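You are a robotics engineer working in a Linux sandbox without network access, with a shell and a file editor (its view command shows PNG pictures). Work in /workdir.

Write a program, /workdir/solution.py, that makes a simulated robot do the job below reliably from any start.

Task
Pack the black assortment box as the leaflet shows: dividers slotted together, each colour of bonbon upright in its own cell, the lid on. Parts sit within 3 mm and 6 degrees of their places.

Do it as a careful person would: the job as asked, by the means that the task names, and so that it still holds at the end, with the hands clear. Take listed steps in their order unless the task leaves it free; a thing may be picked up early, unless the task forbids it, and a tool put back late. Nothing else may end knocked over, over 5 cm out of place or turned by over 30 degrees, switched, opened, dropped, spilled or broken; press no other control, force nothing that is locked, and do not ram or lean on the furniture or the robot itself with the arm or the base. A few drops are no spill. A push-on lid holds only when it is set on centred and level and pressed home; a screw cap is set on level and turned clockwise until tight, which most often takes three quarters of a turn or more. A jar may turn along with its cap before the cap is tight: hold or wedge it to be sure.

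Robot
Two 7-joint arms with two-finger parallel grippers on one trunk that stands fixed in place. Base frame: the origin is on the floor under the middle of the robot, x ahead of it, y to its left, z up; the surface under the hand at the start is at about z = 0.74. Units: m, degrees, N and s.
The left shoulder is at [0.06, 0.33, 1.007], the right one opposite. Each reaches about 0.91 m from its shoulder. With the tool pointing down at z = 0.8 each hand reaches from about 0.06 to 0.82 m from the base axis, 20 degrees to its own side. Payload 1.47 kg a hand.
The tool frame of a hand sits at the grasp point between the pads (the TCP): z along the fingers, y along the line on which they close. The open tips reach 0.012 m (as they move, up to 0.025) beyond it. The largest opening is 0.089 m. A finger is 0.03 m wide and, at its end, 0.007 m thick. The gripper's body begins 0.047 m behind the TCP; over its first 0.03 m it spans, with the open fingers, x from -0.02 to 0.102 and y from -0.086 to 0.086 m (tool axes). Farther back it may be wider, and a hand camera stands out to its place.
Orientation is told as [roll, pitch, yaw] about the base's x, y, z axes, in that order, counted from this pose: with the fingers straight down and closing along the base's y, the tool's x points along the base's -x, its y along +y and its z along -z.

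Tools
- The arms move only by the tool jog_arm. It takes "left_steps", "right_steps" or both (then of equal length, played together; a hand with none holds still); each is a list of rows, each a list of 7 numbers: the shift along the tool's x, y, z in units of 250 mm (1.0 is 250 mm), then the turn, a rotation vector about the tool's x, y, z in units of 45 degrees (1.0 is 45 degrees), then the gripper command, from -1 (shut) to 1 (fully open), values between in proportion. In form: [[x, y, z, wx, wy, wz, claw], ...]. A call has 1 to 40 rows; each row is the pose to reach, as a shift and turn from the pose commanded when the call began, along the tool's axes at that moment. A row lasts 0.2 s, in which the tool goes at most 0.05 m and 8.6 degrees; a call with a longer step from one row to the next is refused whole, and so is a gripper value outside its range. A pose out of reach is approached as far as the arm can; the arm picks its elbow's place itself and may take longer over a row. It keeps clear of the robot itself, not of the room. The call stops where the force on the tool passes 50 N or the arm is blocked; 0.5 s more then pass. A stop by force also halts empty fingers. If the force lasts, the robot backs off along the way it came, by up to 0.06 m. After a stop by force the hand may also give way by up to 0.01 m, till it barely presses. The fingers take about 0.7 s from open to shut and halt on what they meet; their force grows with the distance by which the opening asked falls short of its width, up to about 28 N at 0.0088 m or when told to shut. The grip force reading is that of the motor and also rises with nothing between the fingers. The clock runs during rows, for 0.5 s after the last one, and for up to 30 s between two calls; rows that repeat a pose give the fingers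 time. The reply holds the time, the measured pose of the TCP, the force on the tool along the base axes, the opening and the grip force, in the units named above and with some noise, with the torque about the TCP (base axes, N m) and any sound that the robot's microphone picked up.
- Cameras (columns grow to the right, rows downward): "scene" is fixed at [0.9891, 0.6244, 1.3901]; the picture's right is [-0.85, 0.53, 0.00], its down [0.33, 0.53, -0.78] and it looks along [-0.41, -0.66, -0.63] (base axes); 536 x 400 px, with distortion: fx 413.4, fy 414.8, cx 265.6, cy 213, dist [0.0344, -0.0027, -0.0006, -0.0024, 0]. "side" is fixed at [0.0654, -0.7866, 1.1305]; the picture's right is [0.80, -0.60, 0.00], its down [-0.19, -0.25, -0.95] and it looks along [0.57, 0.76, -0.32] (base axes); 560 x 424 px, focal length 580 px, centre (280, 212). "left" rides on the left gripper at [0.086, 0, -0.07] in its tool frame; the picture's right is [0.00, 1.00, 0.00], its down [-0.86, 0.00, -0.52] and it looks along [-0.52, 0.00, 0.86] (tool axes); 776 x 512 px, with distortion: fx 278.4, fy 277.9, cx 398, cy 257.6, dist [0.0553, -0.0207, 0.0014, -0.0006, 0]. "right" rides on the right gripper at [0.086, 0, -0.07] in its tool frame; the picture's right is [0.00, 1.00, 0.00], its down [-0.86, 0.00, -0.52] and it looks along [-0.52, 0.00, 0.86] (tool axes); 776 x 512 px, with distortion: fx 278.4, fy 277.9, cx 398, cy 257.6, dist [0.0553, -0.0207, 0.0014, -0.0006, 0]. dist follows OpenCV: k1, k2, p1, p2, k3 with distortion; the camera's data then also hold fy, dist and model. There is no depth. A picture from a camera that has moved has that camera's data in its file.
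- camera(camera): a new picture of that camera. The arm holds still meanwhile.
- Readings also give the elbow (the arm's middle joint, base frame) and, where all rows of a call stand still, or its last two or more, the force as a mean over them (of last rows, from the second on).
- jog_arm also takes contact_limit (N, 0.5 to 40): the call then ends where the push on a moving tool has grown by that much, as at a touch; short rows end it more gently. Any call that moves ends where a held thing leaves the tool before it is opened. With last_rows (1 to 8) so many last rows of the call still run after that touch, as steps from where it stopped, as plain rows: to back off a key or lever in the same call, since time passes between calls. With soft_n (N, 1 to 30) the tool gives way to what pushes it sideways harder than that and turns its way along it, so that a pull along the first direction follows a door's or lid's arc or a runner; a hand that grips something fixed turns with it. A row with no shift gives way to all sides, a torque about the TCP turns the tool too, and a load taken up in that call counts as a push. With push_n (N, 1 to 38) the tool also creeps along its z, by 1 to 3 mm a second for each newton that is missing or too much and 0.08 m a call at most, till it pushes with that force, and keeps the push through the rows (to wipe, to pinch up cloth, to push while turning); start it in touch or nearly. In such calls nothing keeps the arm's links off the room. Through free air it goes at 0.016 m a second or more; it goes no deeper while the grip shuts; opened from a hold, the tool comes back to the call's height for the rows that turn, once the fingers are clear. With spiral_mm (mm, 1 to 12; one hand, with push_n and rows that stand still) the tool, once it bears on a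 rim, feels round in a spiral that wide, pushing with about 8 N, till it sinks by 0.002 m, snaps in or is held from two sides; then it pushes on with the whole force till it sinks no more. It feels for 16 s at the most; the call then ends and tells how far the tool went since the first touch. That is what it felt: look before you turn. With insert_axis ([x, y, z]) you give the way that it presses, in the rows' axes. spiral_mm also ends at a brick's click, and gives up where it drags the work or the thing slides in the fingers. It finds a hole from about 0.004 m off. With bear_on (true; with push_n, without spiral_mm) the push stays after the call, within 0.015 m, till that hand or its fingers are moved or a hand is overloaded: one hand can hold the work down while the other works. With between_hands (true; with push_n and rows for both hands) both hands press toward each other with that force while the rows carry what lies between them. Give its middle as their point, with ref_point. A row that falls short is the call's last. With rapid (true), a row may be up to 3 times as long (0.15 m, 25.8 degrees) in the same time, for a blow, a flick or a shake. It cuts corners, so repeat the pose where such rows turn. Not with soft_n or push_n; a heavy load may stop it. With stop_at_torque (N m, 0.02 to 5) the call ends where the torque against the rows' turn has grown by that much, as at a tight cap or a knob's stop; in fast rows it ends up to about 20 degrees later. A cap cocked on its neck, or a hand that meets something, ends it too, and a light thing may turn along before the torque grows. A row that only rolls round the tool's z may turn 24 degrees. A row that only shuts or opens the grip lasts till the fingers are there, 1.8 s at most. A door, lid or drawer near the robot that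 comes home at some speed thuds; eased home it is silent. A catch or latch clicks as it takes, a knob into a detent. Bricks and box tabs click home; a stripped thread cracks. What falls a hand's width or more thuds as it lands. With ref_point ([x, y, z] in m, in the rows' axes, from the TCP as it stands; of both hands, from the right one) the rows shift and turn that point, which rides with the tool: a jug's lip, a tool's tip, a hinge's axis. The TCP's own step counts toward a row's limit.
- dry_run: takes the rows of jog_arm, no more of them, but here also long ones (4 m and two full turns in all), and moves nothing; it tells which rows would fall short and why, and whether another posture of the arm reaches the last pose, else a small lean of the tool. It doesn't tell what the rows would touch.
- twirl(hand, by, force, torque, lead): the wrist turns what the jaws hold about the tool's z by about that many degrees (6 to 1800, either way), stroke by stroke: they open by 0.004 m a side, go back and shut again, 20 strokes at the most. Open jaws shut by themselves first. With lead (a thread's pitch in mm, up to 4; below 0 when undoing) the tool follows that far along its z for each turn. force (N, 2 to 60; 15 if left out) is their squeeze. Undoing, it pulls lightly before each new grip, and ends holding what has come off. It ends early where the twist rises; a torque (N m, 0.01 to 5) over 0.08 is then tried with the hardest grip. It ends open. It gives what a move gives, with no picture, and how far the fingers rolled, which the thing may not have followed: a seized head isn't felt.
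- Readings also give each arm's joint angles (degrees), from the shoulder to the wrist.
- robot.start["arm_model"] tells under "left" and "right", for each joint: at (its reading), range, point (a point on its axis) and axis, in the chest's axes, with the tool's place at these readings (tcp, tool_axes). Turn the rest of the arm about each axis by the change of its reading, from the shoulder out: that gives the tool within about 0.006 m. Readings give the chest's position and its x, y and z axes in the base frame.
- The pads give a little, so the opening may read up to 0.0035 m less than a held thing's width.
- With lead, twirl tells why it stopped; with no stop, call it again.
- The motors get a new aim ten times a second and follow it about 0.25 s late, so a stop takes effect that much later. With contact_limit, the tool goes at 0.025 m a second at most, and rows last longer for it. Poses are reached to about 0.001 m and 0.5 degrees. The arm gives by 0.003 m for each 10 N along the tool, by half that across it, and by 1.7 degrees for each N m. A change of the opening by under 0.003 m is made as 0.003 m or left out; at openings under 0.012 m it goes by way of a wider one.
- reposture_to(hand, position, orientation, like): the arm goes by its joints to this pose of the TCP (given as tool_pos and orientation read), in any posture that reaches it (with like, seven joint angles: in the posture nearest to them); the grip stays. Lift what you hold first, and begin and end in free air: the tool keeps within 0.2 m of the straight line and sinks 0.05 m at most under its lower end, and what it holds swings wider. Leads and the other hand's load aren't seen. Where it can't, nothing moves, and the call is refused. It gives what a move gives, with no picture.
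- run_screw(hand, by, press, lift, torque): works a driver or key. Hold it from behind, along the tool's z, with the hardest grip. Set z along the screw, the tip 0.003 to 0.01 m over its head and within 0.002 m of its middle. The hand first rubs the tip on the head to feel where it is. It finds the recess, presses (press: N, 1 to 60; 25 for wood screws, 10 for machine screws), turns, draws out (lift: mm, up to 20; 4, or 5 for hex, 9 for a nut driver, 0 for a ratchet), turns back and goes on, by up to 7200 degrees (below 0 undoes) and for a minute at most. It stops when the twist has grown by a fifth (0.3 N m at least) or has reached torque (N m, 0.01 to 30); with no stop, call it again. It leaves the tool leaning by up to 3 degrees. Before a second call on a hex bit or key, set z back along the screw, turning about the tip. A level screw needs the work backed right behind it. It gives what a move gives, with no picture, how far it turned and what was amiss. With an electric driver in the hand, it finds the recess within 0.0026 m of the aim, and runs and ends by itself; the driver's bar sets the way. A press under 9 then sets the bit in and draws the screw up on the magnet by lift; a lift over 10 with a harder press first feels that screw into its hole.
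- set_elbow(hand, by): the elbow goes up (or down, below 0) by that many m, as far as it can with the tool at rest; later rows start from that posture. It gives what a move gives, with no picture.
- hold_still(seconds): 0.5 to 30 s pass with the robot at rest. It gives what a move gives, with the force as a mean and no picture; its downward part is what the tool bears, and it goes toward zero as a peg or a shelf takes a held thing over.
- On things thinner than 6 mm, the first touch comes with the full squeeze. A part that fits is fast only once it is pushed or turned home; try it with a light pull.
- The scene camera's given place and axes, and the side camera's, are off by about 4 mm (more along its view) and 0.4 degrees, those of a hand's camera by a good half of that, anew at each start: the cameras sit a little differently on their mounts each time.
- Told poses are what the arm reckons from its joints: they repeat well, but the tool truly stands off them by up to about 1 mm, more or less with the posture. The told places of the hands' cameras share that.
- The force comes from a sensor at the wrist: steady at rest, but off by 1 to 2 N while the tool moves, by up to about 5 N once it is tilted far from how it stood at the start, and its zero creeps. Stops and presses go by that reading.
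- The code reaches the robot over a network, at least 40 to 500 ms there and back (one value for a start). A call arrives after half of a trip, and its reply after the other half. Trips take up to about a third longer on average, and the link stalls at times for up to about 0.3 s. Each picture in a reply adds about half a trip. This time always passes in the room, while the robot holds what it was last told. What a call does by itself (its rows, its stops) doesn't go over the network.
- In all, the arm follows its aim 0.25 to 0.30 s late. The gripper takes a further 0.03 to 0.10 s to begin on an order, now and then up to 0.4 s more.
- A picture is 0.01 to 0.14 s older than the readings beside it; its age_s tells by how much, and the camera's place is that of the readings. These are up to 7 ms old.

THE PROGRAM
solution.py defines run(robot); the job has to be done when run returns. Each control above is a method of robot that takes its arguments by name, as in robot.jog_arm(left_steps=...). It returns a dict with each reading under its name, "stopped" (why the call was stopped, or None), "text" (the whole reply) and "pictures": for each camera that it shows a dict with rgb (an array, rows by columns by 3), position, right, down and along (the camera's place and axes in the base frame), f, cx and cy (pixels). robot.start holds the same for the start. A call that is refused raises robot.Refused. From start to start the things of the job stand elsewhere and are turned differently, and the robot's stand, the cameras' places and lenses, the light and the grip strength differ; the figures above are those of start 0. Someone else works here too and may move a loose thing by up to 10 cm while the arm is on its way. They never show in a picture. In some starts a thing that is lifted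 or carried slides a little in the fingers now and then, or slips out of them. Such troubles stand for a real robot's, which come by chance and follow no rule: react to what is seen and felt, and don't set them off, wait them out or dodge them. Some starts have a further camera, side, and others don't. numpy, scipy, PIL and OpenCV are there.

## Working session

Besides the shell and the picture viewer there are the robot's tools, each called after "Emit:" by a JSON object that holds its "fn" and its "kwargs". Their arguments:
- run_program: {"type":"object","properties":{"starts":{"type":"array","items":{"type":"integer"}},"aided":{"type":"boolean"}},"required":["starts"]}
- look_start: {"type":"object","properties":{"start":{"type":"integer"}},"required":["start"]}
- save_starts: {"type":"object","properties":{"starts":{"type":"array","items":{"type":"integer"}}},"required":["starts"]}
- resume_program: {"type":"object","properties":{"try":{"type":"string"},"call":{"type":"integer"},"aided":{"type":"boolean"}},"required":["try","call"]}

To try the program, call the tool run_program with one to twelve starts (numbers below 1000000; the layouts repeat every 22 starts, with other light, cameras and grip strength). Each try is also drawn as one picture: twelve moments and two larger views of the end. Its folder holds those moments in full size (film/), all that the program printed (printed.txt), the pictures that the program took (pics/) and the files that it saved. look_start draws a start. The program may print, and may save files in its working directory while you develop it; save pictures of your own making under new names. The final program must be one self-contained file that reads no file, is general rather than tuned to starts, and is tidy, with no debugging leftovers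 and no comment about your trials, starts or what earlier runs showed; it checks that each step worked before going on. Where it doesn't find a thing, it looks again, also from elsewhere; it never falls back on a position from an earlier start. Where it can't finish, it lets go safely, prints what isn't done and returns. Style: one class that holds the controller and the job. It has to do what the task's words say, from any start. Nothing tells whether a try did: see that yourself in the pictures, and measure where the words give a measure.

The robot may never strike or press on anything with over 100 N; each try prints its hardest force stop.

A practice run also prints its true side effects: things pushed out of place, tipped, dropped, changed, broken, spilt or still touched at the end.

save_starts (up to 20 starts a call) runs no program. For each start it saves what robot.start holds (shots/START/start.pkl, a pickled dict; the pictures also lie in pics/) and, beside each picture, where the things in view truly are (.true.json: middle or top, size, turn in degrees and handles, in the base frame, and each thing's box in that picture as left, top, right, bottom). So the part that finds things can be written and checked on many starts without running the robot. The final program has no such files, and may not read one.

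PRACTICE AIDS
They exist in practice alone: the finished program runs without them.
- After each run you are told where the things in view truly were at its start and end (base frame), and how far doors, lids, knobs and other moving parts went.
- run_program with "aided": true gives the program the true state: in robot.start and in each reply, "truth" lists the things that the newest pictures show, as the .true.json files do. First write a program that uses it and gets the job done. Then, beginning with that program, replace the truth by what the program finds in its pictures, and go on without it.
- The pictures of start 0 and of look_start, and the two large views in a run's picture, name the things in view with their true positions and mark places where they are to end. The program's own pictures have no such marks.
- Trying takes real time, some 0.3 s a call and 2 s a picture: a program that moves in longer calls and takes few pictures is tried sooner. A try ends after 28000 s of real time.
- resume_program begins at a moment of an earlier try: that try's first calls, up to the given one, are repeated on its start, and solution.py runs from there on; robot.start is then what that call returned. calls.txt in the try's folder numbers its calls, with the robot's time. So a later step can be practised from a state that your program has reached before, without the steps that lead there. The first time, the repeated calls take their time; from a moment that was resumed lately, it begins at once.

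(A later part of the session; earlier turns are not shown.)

```bash
cd /workdir && ls && cat build.sh && wc -l src/*.py tools/devwrap.py && cat src/control.py
```

```text
build.sh
pics
runs
shots
solution.py
src
start0
tools
view
#!/bin/sh
# ./build.sh dev|final
cd /workdir
cat src/vision.py src/control.py > /tmp/sol.py
[ "$1" = dev ] && cat tools/devwrap.py >> /tmp/sol.py
[ -n "$2" ] && cat "$2" >> /tmp/sol.py
python -m py_compile /tmp/sol.py && cp /tmp/sol.py solution.py && wc -l solution.py
  697 src/control.py
  573 src/vision.py
   89 tools/devwrap.py
 1359 total


# The leaflet: each part with its seat in the frame of the box, whose x runs to the right and y to the back.

CELLS = {name: frame((column * PITCH, row * PITCH, FLOOR + DOME_HEIGHT))
         for row, names in [(0.5, ('cherry', 'lime', 'lemon')), (-0.5, ('coconut', 'apricot', 'espresso'))]
         for column, name in zip((-1, 0, 1), names)}
STEPS = [('long divider', frame(FLOOR * Z)),
         *(('short divider', frame((side * PITCH / 2, 0, FLOOR)) @ turn(Z, 90)) for side in (-1, 1)),
         *CELLS.items(),
         ('lid', frame(LID_SEAT * Z))]


# The robot

HANDS = {'left': 1, 'right': -1}
DOWN = turn(Y, 180)
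ARM, WRIST_BACK, WRIST_SIDE = 0.6488, 0.247, 0.076
EASY_JOINTS = [35, -20, -35, 125, -15, 70, 0]
TRAVEL_HEIGHT = TABLE + 0.064
HOVER = 0.05

# Rounds of places from which both hands look over the table: forward, sideways, height, yaw and tilt.
ROUNDS = [[(0.50, 0.26, 0.98, 0, 0), (0.54, 0.24, 0.98, 0, 26), (0.65, 0.33, 1.01, 0, 26)],
          [(0.42, 0.16, 0.95, 0, 10), (0.52, 0.14, 0.95, 0, 20), (0.60, 0.20, 0.97, 0, 26)],
          [(0.42, 0.42, 0.95, 0, 10), (0.52, 0.45, 0.95, 0, 20), (0.62, 0.42, 0.97, 0, 26)]]

BODY_POINTS = np.array([(x, s * y, z) for s in (-1, 0, 1) for x, y, z in [
    (-0.02, 0.07, -0.05), (0.02, 0.07, -0.05), (0.06, 0.03, -0.047), (0.102, 0.03, -0.047), (0.11, 0.03, -0.1),
    (-0.04, 0.04, -0.09), (-0.065, 0.04, -0.13), (0.05, 0.05, -0.15), (-0.05, 0.05, -0.22), (0.05, 0.05, -0.22)]])


def finger_points(gap):
    """Points on the outside of the fingers, in the tool frame."""
    sections = [(0.008, 0, 0), (0.008, 0.007, 0), (0.015, 0, 0.008), (0.015, 0.007, 0.008),
                (0.016, 0.014, 0.02), (0.02, 0.028, 0.045)]
    return np.array([(s * x, t * (gap / 2 + y), tip_depth(gap) - z)
                     for x, y, z in sections for s in (-1, 0, 1) for t in (-1, 1)])


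def pointing(place, yaw, tilt=0.0):
    """A tool pose: fingers down, turned by yaw, then tilted so that the camera's side rises."""
    return frame(place) @ turn(Z, yaw) @ turn(Y, tilt) @ DOWN


def raised(pose, by):
    return frame(by * Z) @ pose


def with_tips_at(tool, gap, height):
    """A tool pose, raised or lowered until the fingers' lowest point is at this height."""
    return raised(tool, height - apply(tool, finger_points(gap))[:, 2].min())


def posture(hand, tool):
    """The reach that is left at a tool pose, the wrist's twist there and the bearing of the arm."""
    arm = tool[:3, 3] - WRIST_BACK * tool[:3, 2] - (0.06, 0.33 * HANDS[hand], 1.007)
    x, y, z = arm @ tool[:3, :3]
    return Record(spare=ARM - np.hypot(z, np.hypot(x, y) - WRIST_SIDE), twist=bearing((x, y)), bearing=bearing(arm))


def shortfall(value, wanted):
    """0 where a value is as large as wanted, 1 where it is zero, and steeply more below that."""
    return max(0.0, 1 - value / wanted) ** 2 + 100 * max(0.0, -value / wanted)


# Grips. Each has the tool's pose in the thing's frame, the openings to come with and to ask for, and
# the width that is then held. A thing held in a makeshift grip can't go into the box just so.

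def grip_at(tips, wide, tight, width, cost, hands=tuple(HANDS), makeshift=False):
    return Record(pose=tips @ frame(-tip_depth(width) * Z), wide=wide, tight=tight, width=width,
                  cost=cost, hands=hands, makeshift=makeshift)


def lid_grips():
    """The bow, across its width or else from end to end."""
    return [grip_at(pointing((0, 0, LID_TOP + 0.003 + lift), yaw, tilt), wide, 0.0, width, cost + tilt / 30)
            for yaws, wide, width, cost in [((0, 180), 0.042, 0.018, 0), ((90, 270), 0.075, 0.052, 0.5)]
            for yaw in yaws for tilt in range(0, 45, 4) for lift in [0.008 * np.sin(np.radians(tilt))]]


def face_grips(name):
    """A divider's upper half; a short one beside its middle, where the long one will cross it."""
    offsets = (-0.0195, 0.0195) if name == 'short divider' else (0.0,)
    return [grip_at(pointing((x, 0, HIGH - 0.011 + 0.008 * np.sin(np.radians(abs(tilt)))), yaw, tilt),
                    0.02, 0.0, THICK, abs(tilt) / 30 + 0.5 * (x * (90 - yaw) < 0))
            for x in offsets for yaw in (0, 180) for tilt in (-12, -6, 0, 6, 12, 18)]


def edge_grips(divider):
    """A lying divider, lightly by its long edges, so that the other hand can get at its top."""
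    down = -np.sign(divider.pose[2, 1]) * Y
    offsets = (0.018, 0.03) if divider.name == 'short divider' else (0.037, 0.05)
    return [grip_at(frame(way * x * X + THICK / 2 * down + HIGH / 2 * Z, np.c_[np.cross(side * Z, down), side * Z, down]),
                    0.031, 0.019, HIGH, 0.0, (hand,), True)
            for hand, side in HANDS.items() for x in offsets for way in (-1, 1)]


def bonbon_grips(bonbon):
    """Gently round the middle; a toppled one from so far to one side that the wrist can right it."""
    def round_middle(tool, cost, makeshift):
        return grip_at(tool @ frame(0.003 * Z), 0.044, 0.025, 2 * DOME, cost, makeshift=makeshift)

    if lean(bonbon.pose) < 38:
        return [round_middle(pointing((0, 0, 0), yaw, tilt), abs(tilt) / 30, False)
                for yaw in range(0, 360, 15) for tilt in (-16, -8, 0, 8, 16, 24)]
    return [round_middle(inv(bonbon.pose) @ pointing(bonbon.pose[:3, 3], bearing(bonbon.pose[:, 2]) + yaw, tilt), cost, True)
            for yaw, tilt, cost in [(0, 50, 0), (0, 44, 0.5), (0, 38, 1.5), (180, -20, 0), (180, -14, 0.5), (180, -8, 1.5)]]


def grips_for(thing):
    if thing.name in DIVIDERS:
        return face_grips(thing.name) if lean(thing.pose) < 42 else edge_grips(thing)
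    return lid_grips() if thing.name == 'lid' else bonbon_grips(thing)


class Packer:
    """Drives the robot through the leaflet's steps."""

    def __init__(self, robot):
        self.robot = robot
        self.readings, self.tool = {}, {}
        self.read(robot.start)
        self.aim = dict(self.tool)
        self.gap = dict.fromkeys(HANDS, OPEN)
        self.mount = dict.fromkeys(HANDS, CAMERA)
        self.told = {hand: inv(self.tool[hand]) @ told_camera(robot.start['pictures'][hand]) for hand in HANDS}
        self.box = self.to_tall = self.to_low = None
        self.sightings, self.last_seen, self.bad_grips = [], {}, []
        self.loads, self.done = {}, []

    # Moving

    def read(self, reply):
        self.readings.update(reply)
        for hand in HANDS:
            axes = Rotation.from_euler('xyz', self.readings[hand + '_orientation'], degrees=True).as_matrix()
            self.tool[hand] = frame(self.readings[hand + '_tool_pos'], axes) @ DOWN

    def path(self, hand, goal, step=0.045, start=None):
        """Poses on the straight way to a goal, turning the way that the wrist allows."""
        start = self.aim[hand] if start is None else start
        yaw = wrap(bearing(goal[:, 1]) - bearing(start[:, 1]))
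        if abs(yaw) > 5 or apart(start, goal) > 0.15:
            now, then = posture(hand, start), posture(hand, goal)
            twist = HANDS[hand] * self.readings[hand + '_joint angles'][6]
            expected = then.twist - twist + wrap(then.bearing - now.bearing)
            yaw = expected + wrap(yaw - expected)
        rest = Rotation.from_matrix((inv(start) @ turn(Z, -yaw) @ goal)[:3, :3]).as_rotvec(degrees=True)
        count = int(max(apart(start, goal) / step, (abs(yaw) + norm(rest)) / 8)) + 1
        return [frame(start[:3, 3] + share * (goal - start)[:3, 3],
                      (turn(Z, share * yaw) @ start @ turn(unit(rest), share * norm(rest)))[:3, :3])
                for share in np.arange(1, count + 1) / count]

    def jog(self, paths, **options):
        """Plays a list of poses for each hand named; False if the arm was stopped or fell short.

        Rows count from the pose last commanded. That pose is kept in self.aim and drawn toward
        the measured one, which averages out the joints' friction.
        """
        count, before = max(map(len, paths.values())), dict(self.aim)
        for first in range(0, count, 40):
            steps = {}
            for hand, poses in paths.items():
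                part = (poses + poses[-1:] * count)[first:min(first + 40, count)]
                steps[hand + '_steps'] = [
                    [*map(float, move[:3, 3] / 0.25),
                     *map(float, Rotation.from_matrix(move[:3, :3]).as_rotvec(degrees=True) / 45),
                     float(2 * self.gap[hand] / OPEN - 1)] for move in inv(self.aim[hand]) @ part]
                self.aim[hand] = part[-1]
            self.read(self.robot.jog_arm(**steps, **options))
            if self.readings['stopped'] or any(apart(self.aim[hand], self.tool[hand]) > 0.02 for hand in paths):
                break
        arrived = not self.readings['stopped']
        for hand in paths:
            error = inv(self.aim[hand]) @ self.tool[hand]
            twist = Rotation.from_matrix(error[:3, :3]).as_rotvec(degrees=True)
            touching = norm(self.readings[hand + '_wrist_force']) > 2.5 and norm(error[:3, 3]) < 0.012
            if self.readings['stopped'] or (not touching and (norm(error[:3, 3]) > 0.003 or norm(twist) > 1.5)):
                self.aim[hand], arrived = self.tool[hand], False
            elif not touching and apart(before[hand], self.aim[hand]) > 0.002:
                self.aim[hand] = self.aim[hand] @ frame(0.3 * error[:3, 3]) @ turn(twist, 0.3)
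        return arrived

    def move(self, hand, goal, step=0.045, **options):
        return self.jog({hand: self.path(hand, goal, step)}, **options)

    def settle(self, hand, goal, tolerance):
        """Takes out what the joints' friction left of the way to a goal; False if the hand can't get there."""
        for _ in range(4):
            error = (goal - self.tool[hand])[:3, 3]
            if (abs(error) < tolerance).all() or self.readings['stopped']:
                break
            self.move(hand, frame(0.6 * error) @ self.aim[hand] if norm(error) < 0.0015 else goal, contact_limit=5)
        return apart(goal, self.tool[hand]) < 0.0025

    def set_gap(self, hand, gap):
        self.gap[hand] = gap
        self.jog({hand: [self.aim[hand]]})

    def glide(self, hand, goal):
        """Goes up, over everything on the table and round the leaflet, and down to a pose."""
        hanging = 0.0 if hand not in self.loads else 0.04 if self.loads[hand].name == 'lid' else 0.012

        def above(pose):
            lowest = apply(pose, np.r_[finger_points(self.gap[hand]), BODY_POINTS])[:, 2].min()
            return raised(pose, max(0.0, TRAVEL_HEIGHT + hanging - lowest))

        start = self.aim[hand]
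        if norm((goal - start)[:2, 3]) < 0.02 and goal[:3, 0] @ start[:3, 0] > 0.97:
            arrived = self.move(hand, goal, 0.02)
        else:
            poses = [above(pose) for pose in self.path(hand, above(goal), 0.04, above(start))]
            bow = np.sin(np.pi * np.arange(1, len(poses) + 1) / len(poses))
            for back in np.arange(0, 0.16, 0.02):
                detour = [frame(-back * share * X) @ pose for share, pose in zip(bow, poses)]
                if min(self.room(pose) for pose in detour) >= min(0.015, self.room(poses[0]), self.room(poses[-1])):
                    break
            way = self.path(hand, above(start), 0.016) + [above(start)] + detour + detour[-1:]
            way += self.path(hand, goal, 0.02, way[-1])
            arrived = self.jog({hand: [frame((a + (b - a) * k / count)[:3, 3], b[:3, :3])
                                       for a, b in zip([start] + way, way)
                                       for count in [int(apart(a, b) / 0.047) + 1] for k in range(1, count + 1)]})
        return arrived or (not self.readings['stopped'] and apart(goal, self.tool[hand]) < 0.03 and self.move(hand, goal, 0.02))

    def travel(self, hand, goal):
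        """Glides to a pose; where the arm falls short, it tries once more from an easy posture."""
        if self.glide(hand, goal):
            return True
        if self.readings['stopped']:
            return False
        self.rest(hand)
        return self.glide(hand, goal)

    def unwind(self, hand, place):
        """Brings an arm that has got twisted, or has fallen short of a place, there in its easy posture."""
        twisted = abs(np.subtract(self.readings[hand + '_joint angles'], EASY_JOINTS)).max() > 55
        if twisted or norm(self.tool[hand][:3, 3] - place) > 0.03:
            if self.tool[hand][2, 3] < 0.9:
                self.move(hand, raised(self.tool[hand], 0.1))
            with suppress(self.robot.Refused):
                self.read(self.robot.reposture_to(hand=hand, position=list(place), orientation=[0, 0, 180], like=EASY_JOINTS))
            self.aim[hand] = self.tool[hand]

    def rest(self, hand):
        home = (0.38, 0.46 * HANDS[hand], 0.98)
        if apart(self.tool[hand], frame(home)) > 0.03:
            self.glide(hand, pointing(home, 180))
        self.unwind(hand, home)

    def park(self, but=None):
        for hand in HANDS:
            if hand != but:
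                self.rest(hand)

    # Looking

    def look(self, hand):
        picture = self.robot.camera(camera=hand)['pictures'][hand]
        self.tool[hand] = told_camera(picture) @ inv(self.told[hand])
        return make_view(picture, self.tool[hand], self.mount[hand], self.readings[hand + '_finger_gap'])

    def look_down(self, hand, place, height):
        """A view from straight over a place on the table, with the hand held as is easiest."""
        def cost(tool):
            return self.strain(hand, tool) + abs(lean(tool) - 165) / 40 - 0.2 * tool[:3, 0] @ self.aim[hand][:3, 0]

        eye = np.array((*place[:2], TABLE + height))
        tools = [pointing((0, 0, 0), yaw, tilt) for yaw in range(0, 360, 30) for tilt in (5, 15, 25)]
        self.park(but=hand)
        self.travel(hand, min((frame(eye - apply(tool, CAMERA[:3, 3])) @ tool for tool in tools), key=cost))
        return self.look(hand)

    def survey(self, stations):
        """The views of both hands from a round of places."""
        views = {hand: [] for hand in HANDS}
        for x, y, z, yaw, tilt in stations:
            self.jog({hand: self.path(hand, pointing((x, side * y, z), 180 + side * yaw, tilt))
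                      for hand, side in HANDS.items()})
            for hand, side in HANDS.items():
                if tilt == 0:
                    self.unwind(hand, (x, side * y, z))
                views[hand].append(self.look(hand))
        return views

    def get_bearings(self):
        """Calibrates the hand cameras, finds the box and the parts, and maps what is in the way."""
< truncated lines 310-432 >
...ly(tool, finger_points(grip.wide)), apply(tool, BODY_POINTS)
        others = [other for other in self.obstacles() if other.name != thing.name or apart(other.pose, thing.pose) > 0.022]
        nearest = min(distance_to(other, np.r_[fingers, body]).min() for other in others)
        low = np.maximum(read_map(self.to_low, fingers), fingers[:, 2] - TABLE - 0.014)
        return (5 * (1 - min(nearest, 0.016) / 0.016) ** 2 + 4 * (1 - low / 0.014).clip(0).mean()
                + 2 * shortfall(fingers[:, 2].min() - TABLE + 0.004, 0.01)
                + (np.degrees(tool[2, 1]) / 5) ** 2 * (thing.name in FLAVOURS)
                + 3 * sum(apart(tool, bad) < 0.008 and abs(tool[:3, 1] @ bad[:3, 1]) > 0.9 for bad in self.bad_grips))

    def plan(self, thing, grips, places):
        """The cheapest hand, grip and place in the box for a thing."""
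        plans = [Record(name=thing.name, hand=hand, grip=grip, cost=cost + self.strain(hand, thing.pose @ grip.pose))
                 for grip in grips for cost in [grip.cost + self.crowding(thing, grip)] for hand in grip.hands]
        best = None
        for plan in sorted(plans, key=lambda plan: plan.cost):
            if best and plan.cost > best.cost + 0.3:
                break
            if not plan.grip.makeshift:
                cost, plan.place = min(((self.strain(plan.hand, self.box @ place @ plan.grip.pose), place)
                                        for place in places), key=lambda pair: pair[0])
                plan.cost += cost
            best = plan if not best or plan.cost < best.cost else best
        return best

    # Taking and letting go

    def fetch(self, name, places):
        """Finds a thing and gets it into a hand so that it can go to one of the places."""
        for _ in range(12):
            thing = self.locate(name)
            plan = self.plan(thing, grips_for(thing), places)
            if plan.cost > 40:
                self.forget(thing)
                continue
            self.park(but=plan.hand)
            load = self.take(thing, plan)
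            if load and load.grip.makeshift:
                load = self.hand_over(load, places) if name in DIVIDERS else None
                if not load:
                    self.start_afresh(name, plan.hand)
            if load:
                return load
        raise RuntimeError(f'the {name} could not be gripped')

    def take(self, thing, plan):
        """Studies a thing from above and again with the fingers round it, then grips it. Returns the load."""
        hand, grip = plan.hand, plan.grip
        self.gap[hand] = grip.wide
        if not self.travel(hand, thing.pose @ grip.pose @ frame(-HOVER * Z)):
            self.bad_grips.append(thing.pose @ grip.pose)
            return None
        view = self.look(hand)
        seen = self.confirm(thing, view)
        if not seen or self.crowding(seen, grip) > plan.cost + 2:
            return None
        goal = seen.pose @ grip.pose @ frame(-0.005 * (grip.width == HIGH) * Z)
        near = self.path(hand, goal @ frame(-0.032 * Z), 0.01)
        reached = self.jog({hand: near + self.path(hand, goal, 0.005, near[-1])}, contact_limit=4)
        seen = self.study(seen, [view, self.look(hand)])
        if seen.share < 0.55:
            self.forget(*self.sightings_of(thing))
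        elif seen.pose[:3, 2] @ thing.pose[:3, 2] < 0.96:
            self.remember(seen)
        elif reached and self.close_on(hand, seen.pose @ grip.pose, grip):
            self.forget(*self.sightings_of(seen))
            self.loads[hand] = changed(plan, held=self.squared(inv(self.tool[hand]) @ seen.pose, grip))
            return self.loads[hand]
        else:
            self.bad_grips.append(seen.pose @ grip.pose)
        self.let_go(hand, grip.wide)
        return None

    def confirm(self, thing, view):
        """The thing as a close view shows it, if it is still where it was thought to be."""
        near = [other for other in self.notice(view) if other.name == thing.name and apart(other.pose, thing.pose) < 0.015]
        if near and thing.name in FLAVOURS:
            return refine(changed(thing, pose=frame(near[0].pose[:3, 3], thing.pose[:3, :3])), [view])
        seen = refine(thing, [view], (8, 5, 3, 2))
        if seen.share > 0.65 and seen.doubt[0] < 0.0015 and apart(seen.pose, thing.pose) < 0.012:
            if thing.name not in FLAVOURS or has_its_colour(seen, view):
                return seen
        self.forget(*self.sightings_of(thing))
        if near:
            self.remember(near[0])
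        return None

    @staticmethod
    def study(thing, views):
        if thing.name in FLAVOURS:
            return best_stance(thing, views)
        seen = refine(thing, views)
        return right_way_up(seen, views) if thing.name in DIVIDERS and lean(thing.pose) > 42 else seen

    def close_on(self, hand, goal, grip):
        """Centres the fingers and closes them; True if they then hold the thing's width."""
        if grip.width == HIGH:
            self.settle(hand, goal @ frame(-0.004 * Z), 0.001)
            self.move(hand, goal @ frame(0.002 * Z), 0.0008, contact_limit=1.5)
        elif not self.settle(hand, goal, 0.001):
            return False
        self.set_gap(hand, grip.tight)
        return self.holding(hand, grip)

    def holding(self, hand, grip):
        gap = self.readings[hand + '_finger_gap']
        return max(grip.tight + 0.0008, grip.width - 0.004) < gap < grip.width + 0.003

    @staticmethod
    def squared(held, grip):
        """A pose in the hand once the fingers have centred the thing and squared it up."""
        meant = inv(grip.pose)
        change = Rotation.from_matrix(held[:3, :3] @ meant[:3, :3].T).as_rotvec(degrees=True)
        return frame((held[0, 3], meant[1, 3], held[2, 3]), (turn(Y, change[1]) @ meant)[:3, :3])

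    def hand_over(self, load, places):
        """Passes a divider that is held by its edges to the other hand, which takes it by its faces."""
        giver, side = load.hand, HANDS[load.hand]
        taker = next(hand for hand in HANDS if hand != giver)
        self.move(giver, self.aim[giver] @ frame(-0.012 * Z), 0.004)
        meeting = frame((0.46, 0.015 * side, TABLE + 0.12)) @ turn(X, -45 * side) @ pointing((0, 0, 0), 180)
        if not self.holding(giver, load.grip) or not self.travel(giver, meeting) or not self.holding(giver, load.grip):
            return None
        thing = Record(name=load.name, pose=self.tool[giver] @ load.held, in_holder=False)
        grips = [changed(grip, hands=(taker,)) for grip in face_grips(load.name) for tool in [thing.pose @ grip.pose]
                 if tool[0, 0] > 0.98 and abs(tool[0, 3] - meeting[0, 3]) > 0.03]
        passed = self.take(thing, self.plan(thing, grips, places))
        if passed:
            self.let_go(giver, 0.034)
        self.rest(giver if passed else taker)
        return passed

    def let_go(self, hand, gap):
        self.loads.pop(hand, None)
        self.set_gap(hand, gap)
        self.move(hand, self.aim[hand] @ frame(-0.045 * Z), 0.015)

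    def set_down(self, load):
        """Stands a held thing on a free spot of the table, as upright as the wrist allows."""
        hand, spots = load.hand, table_grid(0.02).reshape(-1, 3)
        free = np.min([read_map(self.to_low, spots)] + [distance_to(thing, spots) for thing in self.obstacles()], 0)
        spot = spots[np.argmax(free.clip(0, 0.09) - 0.15 * norm(spots - (0.48, self.tool[hand][1, 3], TABLE), axis=1))]
        origin = spot + 0.016 * (load.name in FLAVOURS) * Z
        tools = [pointing((0, 0, 0), yaw, tilt) for yaw in range(0, 360, 30) for tilt in range(-20, 55, 5)]
        goal = min((frame(origin - (tool @ load.held)[:3, 3]) @ tool for tool in tools),
                   key=lambda tool: self.strain(hand, tool) + lean(tool @ load.held) / 8 - lean(tool) / 100)
        if self.travel(hand, raised(goal, 0.015)):
            self.move(hand, raised(goal, -0.006), 0.0015, contact_limit=2)

    def empty(self, hand):
        """Sets down what a hand still holds and opens it."""
        load = self.loads.get(hand)
        if load and self.holding(hand, load.grip):
            self.set_down(load)
        if load:
            self.let_go(hand, load.grip.wide)

    def start_afresh(self, name, hand):
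        """After a slip or a failed try: frees the hand and looks for the thing where it was last."""
        self.empty(hand)
        self.last_seen[name] = self.tool[hand][:3, 3]
        self.search(name, self.last_seen[name])

    # Putting things into the box

    def carry(self, load, height):
        """Brings a load over its place and sees how it lies in the hand. Returns the box's pose, or None."""
        hand = load.hand
        if not self.travel(hand, self.over(self.box, load, height)) or not self.holding(hand, load.grip):
            return None
        view = self.look(hand)
        if load.name not in FLAVOURS:
            slack = (3, 2, 2, 2, 2, 1) if load.name == 'lid' else (3, 0.3, 0.7, 0, 0, 0.3)
            held = fit_thing(load.name, load.held, [changed(view, camera=self.mount[hand])], slack, (12, 6, 3, 2))
            load.held = held.pose if held.share > 0.6 else load.held
        box = self.refit_box(view)
        return self.box if box is None and load.name == 'lid' else box

    @staticmethod
    def over(box, load, height):
        """The tool pose that holds a load at this height over its place."""
        return raised(box @ load.place, height) @ inv(load.held)

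    def slide_home(self, load, shifts, force):
        """Lowers a divider or the lid into its seat, a little to one side wherever it meets the rim."""
        hand = load.hand
        for shift in shifts:
            box = self.carry(load, 0.034)
            if box is None:
                return False
            aim = frame((box @ load.place)[:3, :3] @ (*shift, 0) / 1000) @ box
            self.move(hand, self.over(aim, load, 0.021), 0.005)
            self.move(hand, self.over(aim, load, -0.005), 0.0015, contact_limit=3)
            if (self.tool[hand] - self.over(aim, load, 0))[2, 3] < 0.012:
                self.move(hand, raised(self.aim[hand], -0.014), 0.002, contact_limit=force)
                if (self.tool[hand] - self.over(aim, load, 0))[2, 3] < 0.007:
                    self.let_go(hand, load.grip.width + 0.012)
                    return self.is_seated(load, self.look(hand))
        return False

    def is_seated(self, load, view):
        box = self.refit_box(view) if load.name in DIVIDERS else None
        seat = (self.box if box is None else box) @ load.place
        seen = fit_thing(load.name, seat, [view], (0.5, 0.5, 4, 0, 3, 1) if load.name in DIVIDERS else (2, 2, 3, 1, 2, 2))
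        return seen.share > 0.6 and (abs(seen.pose - seat)[:3, 3] < 0.003).all() and lean(seen.pose) < 5

    def drop_in(self, load):
        """Lets a bonbon go with the finger tips just over the dividers, as no cell has room for them."""
        hand = load.hand
        box = self.carry(load, 0.036)
        if box is None:
            return False
        goal = with_tips_at(self.over(box, load, 0), load.grip.width, box[2, 3] + FLOOR + HIGH + 0.0018)
        self.move(hand, goal, 0.004, contact_limit=4)
        if not self.settle(hand, goal, (0.0005, 0.0005, 0.001)) or not self.holding(hand, load.grip):
            return False
        self.let_go(hand, 0.03)
        return self.centre_bonbons(hand, [load.name])

    def centre_bonbons(self, hand, names):
        """Looks down into these cells and pushes each bonbon to the middle; False if one doesn't stand there."""
        misses = 0
        for _ in range(4 + len(names)):
            middle = apply(self.box, np.mean([CELLS[name][:3, 3] for name in names], 0))
            view = self.look_down(hand, middle + (-0.02 * misses, 0, 0), 0.18)
            box = self.refit_box(view)
            seats = [(self.box if box is None else box) @ CELLS[name] for name in names]
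            found = [find_in_cell(name, seat, view) for name, seat in zip(names, seats)]
            if not all(found):
                misses += 1
                if misses == 2:
                    return False
                continue
            offset, seat = max((((seen.pose - seat)[:3, 3] * (1, 1, 0), seat) for seen, seat in zip(found, seats)),
                               key=lambda pair: norm(pair[0]))
            if norm(offset) < 0.002:
                break
            hand = self.nudge(seat[:3, 3], offset)
        return True

    def nudge(self, middle, offset):
        """Pushes a bonbon back by its offset with one finger tip, just over the dividers. Returns the hand used."""
        gap, height = 0.026, HIGH - DOME_HEIGHT + 0.0012
        hand, tool = min(((hand, with_tips_at(pointing(middle + offset, bearing(offset) + side), gap, middle[2] + height))
                          for hand in HANDS for side in (-90, 90)), key=lambda pair: self.strain(*pair))
        push = offset + unit(offset) * (gap / 2 - np.sqrt(DOME ** 2 - height ** 2))
        self.park(but=hand)
        self.gap[hand] = gap
        if self.travel(hand, raised(tool, 0.015)) and self.move(hand, tool, 0.003, contact_limit=3):
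            self.settle(hand, tool, 0.0006)
            self.move(hand, frame(-push) @ self.aim[hand], 0.001, contact_limit=3)
        self.move(hand, frame(0.02 * Z + 0.004 * unit(offset)) @ self.aim[hand], 0.005)
        return hand

    def put(self, name, seat):
        """One step of the leaflet, tried afresh until the part is seen in its seat."""
        yaws = range(0, 360, 30 if name in FLAVOURS else 180)
        for _ in range(6):
            load = self.fetch(name, [seat @ turn(Z, yaw) for yaw in yaws])
            if name in FLAVOURS:
                placed = self.drop_in(load)
            elif name in DIVIDERS:
                placed = self.slide_home(load, [(0, 0), (1.5, 0), (-1.5, 0), (3, 0), (-3, 0)], 6)
            else:
                placed = self.slide_home(load, [(0, 0), (1.5, 1.5), (-1.5, -1.5), (1.5, -1.5), (-1.5, 1.5)], 16)
            if placed:
                return
            self.start_afresh(name, load.hand)
        raise RuntimeError(f'the {name} would not go into its place')

    def pack(self):
        """Follows the leaflet; where a step can't be finished, lets go and tells what is left."""
        try:
            self.get_bearings()
            for name, seat in STEPS:
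                if name == 'lid' and not self.centre_bonbons('left', list(CELLS)):
                    raise RuntimeError('a bonbon no longer stands in its cell')
                self.put(name, seat)
                self.done.append((name, seat))
        except (RuntimeError, self.robot.Refused) as trouble:
            print(f'Stopped: {trouble}. Not done: ' + ', '.join(name for name, _ in STEPS[len(self.done):]) + '.')
        if self.to_tall is not None:
            for hand in HANDS:
                self.empty(hand)
            self.park()


def run(robot):
    Packer(robot).pack()
```

```bash
cd /workdir && sed -n 305,436p src/control.py
```

```text
            self.notice(view)
        for thing in self.obstacles():
            if thing.name in FLAVOURS:
                bare |= norm(grid[..., :2] - thing.pose[:2, 3], axis=2) < 0.028
        self.to_low = distance_map(~bare)

    def find_box(self, views):
        boxes = good((box for view in views for box in find_boxes(view)), 0, 0)
        if boxes:
            self.box = frame((*boxes[0].pose[:2, 3], TABLE)) @ turn(Z, bearing(boxes[0].pose[:, 0]) % 180 - 180)
        return bool(boxes)

    def refit_box(self, view):
        """The box as this hand sees it from where it stands; None if it isn't where it was."""
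        box = fit_thing('box', self.box, [view], (2.5, 2.5, 0.8, 0, 0, 0.8), (7, 4, 2, 2))
        if box.share < 0.5 or box.count < 40:
            return None
        self.box = frame((*box.pose[:2, 3], TABLE), box.pose[:3, :3])
        return box.pose

    def is_open_table(self, points):
        return (read_map(self.to_tall, points) > 0) & ~within(self.box, BOX_OUTSIDE, points)

    def notice(self, view):
        """Notes the loose things that a view shows, and returns them."""
        things = [thing for thing in find_dividers(view) + find_lids(view) + find_bonbons(view, self.is_open_table)
                  if self.is_open_table(thing.pose[:3, 3])]
        for thing in things:
            same = self.sightings_of(thing)
            thing.range = apart(view.camera, thing.pose)
            nearest = min([thing] + same, key=lambda seen: seen.range - 0.05 * (seen is thing))
            self.forget(*same)
            self.sightings.append(changed(nearest, votes=thing.share ** 3 + sum(old.votes for old in same)))
        return things

    def remember(self, thing):
        """Notes a thing that has been studied closely, so that no mere glance overrules it."""
        self.forget(*self.sightings_of(thing))
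        self.sightings.append(changed(thing, range=0.0, votes=20.0))

    def sightings_of(self, thing):
        return [seen for seen in self.sightings if seen.name == thing.name and apart(seen.pose, thing.pose) < 0.022]

    def forget(self, *things):
        self.sightings = [seen for seen in self.sightings if all(seen is not thing for thing in things)]

    def obstacles(self):
        """The box, what is in it, and the loose things that were seen clearly."""
        return ([Record(name='box', pose=self.box)] + [Record(name=name, pose=self.box @ seat) for name, seat in self.done]
                + [seen for seen in self.sightings if seen.votes > 0.5])

    def search(self, name, place):
        """Looks from two sides for a thing that has fallen, or has been moved, near a place."""
        hand = 'left' if place[1] > -0.02 else 'right'
        views = [self.look_down(hand, place + shift, 0.23) for shift in [(-0.035, -0.035, 0), (0.035, 0.035, 0)]]
        if self.refit_box(views[1]) is None:
            self.find_box(views)
        self.go_through(name, views)

    def go_through(self, name, views):
        """Notes what views of one hand show, and a divider of this name that is out of its holder."""
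        known = [thing for thing in self.obstacles() if thing.name in DIVIDERS]
        fallen = find_fallen(name, views, known, lambda points: read_map(self.to_tall, points) > 0) if name in DIVIDERS else []
        for view in views:
            self.notice(view)
        for divider in fallen:
            if not any(abs(seen.pose[2, 3] - divider.pose[2, 3]) < 0.003 > lean(divider.pose) / 2000
                       for seen in self.sightings_of(divider)):
                self.remember(divider)

    def locate(self, name):
        """The surest sighting of a thing; without one, looks where it was last and then all over the table."""
        def surest(votes):
            return max((seen for seen in self.sightings if seen.name == name and seen.votes > votes),
                       key=lambda seen: seen.votes, default=None)

        if not surest(0.6) and name in self.last_seen:
            self.search(name, self.last_seen[name])
        for stations, votes in zip(ROUNDS, (0.6, 0.6, 0.0)):
            if not surest(votes):
                self.park()
                for views in self.survey(stations).values():
                    self.go_through(name, views)
        if not surest(0.0):
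            raise RuntimeError(f'the {name} was not found')
        self.last_seen[name] = surest(0.0).pose[:3, 3]
        return surest(0.0)

    # Planning

    def room(self, tool):
        """How far the hand is from the leaflet, which leans back, and from other big things."""
        points = apply(tool, BODY_POINTS)
        return read_map(self.to_tall, points - 0.3 * (points[:, 2:] - TABLE) * X).min() - MAP_CELL

    def strain(self, hand, tool):
        """The cost of a tool pose for an arm: reach, twist and room."""
        low, high = posture(hand, tool), posture(hand, tool @ frame(-HOVER * Z))
        return (3 * shortfall(min(low.spare, high.spare) - 0.003, 0.025) + 2 * shortfall(165 - abs(low.twist), 70)
                + 4 * shortfall(self.room(tool) - 0.002, 0.04) - 1.5 * min(low.spare, 0.15)
                + shortfall(apply(tool, BODY_POINTS)[:, 2].min() - TABLE - 0.03, 0.025))

    def crowding(self, thing, grip):
        """The cost of the hand coming near other things in a grip, or of trying a failed grip again."""
        tool = thing.pose @ grip.pose
        fingers, body = apply(tool, finger_points(grip.wide)), apply(tool, BODY_POINTS)
        others = [other for other in self.obstacles() if other.name != thing.name or apart(other.pose, thing.pose) > 0.022]
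        nearest = min(distance_to(other, np.r_[fingers, body]).min() for other in others)
        low = np.maximum(read_map(self.to_low, fingers), fingers[:, 2] - TABLE - 0.014)
        return (5 * (1 - min(nearest, 0.016) / 0.016) ** 2 + 4 * (1 - low / 0.014).clip(0).mean()
                + 2 * shortfall(fingers[:, 2].min() - TABLE + 0.004, 0.01)
                + (np.degrees(tool[2, 1]) / 5) ** 2 * (thing.name in FLAVOURS)
                + 3 * sum(apart(tool, bad) < 0.008 and abs(tool[:3, 1] @ bad[:3, 1]) > 0.9 for bad in self.bad_grips))

    def plan(self, thing, grips, places):
        """The cheapest hand, grip and place in the box for a thing."""
        plans = [Record(name=thing.name, hand=hand, grip=grip, cost=cost + self.strain(hand, thing.pose @ grip.pose))
                 for grip in grips for cost in [grip.cost + self.crowding(thing, grip)] for hand in grip.hands]
        best = None
        for plan in sorted(plans, key=lambda plan: plan.cost):
            if best and plan.cost > best.cost + 0.3:
                break
            if not plan.grip.makeshift:
                cost, plan.place = min(((self.strain(plan.hand, self.box @ place @ plan.grip.pose), place)
                                        for place in places), key=lambda pair: pair[0])
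                plan.cost += cost
            best = plan if not best or plan.cost < best.cost else best
        return best

    # Taking and letting go

    def fetch(self, name, places):
```

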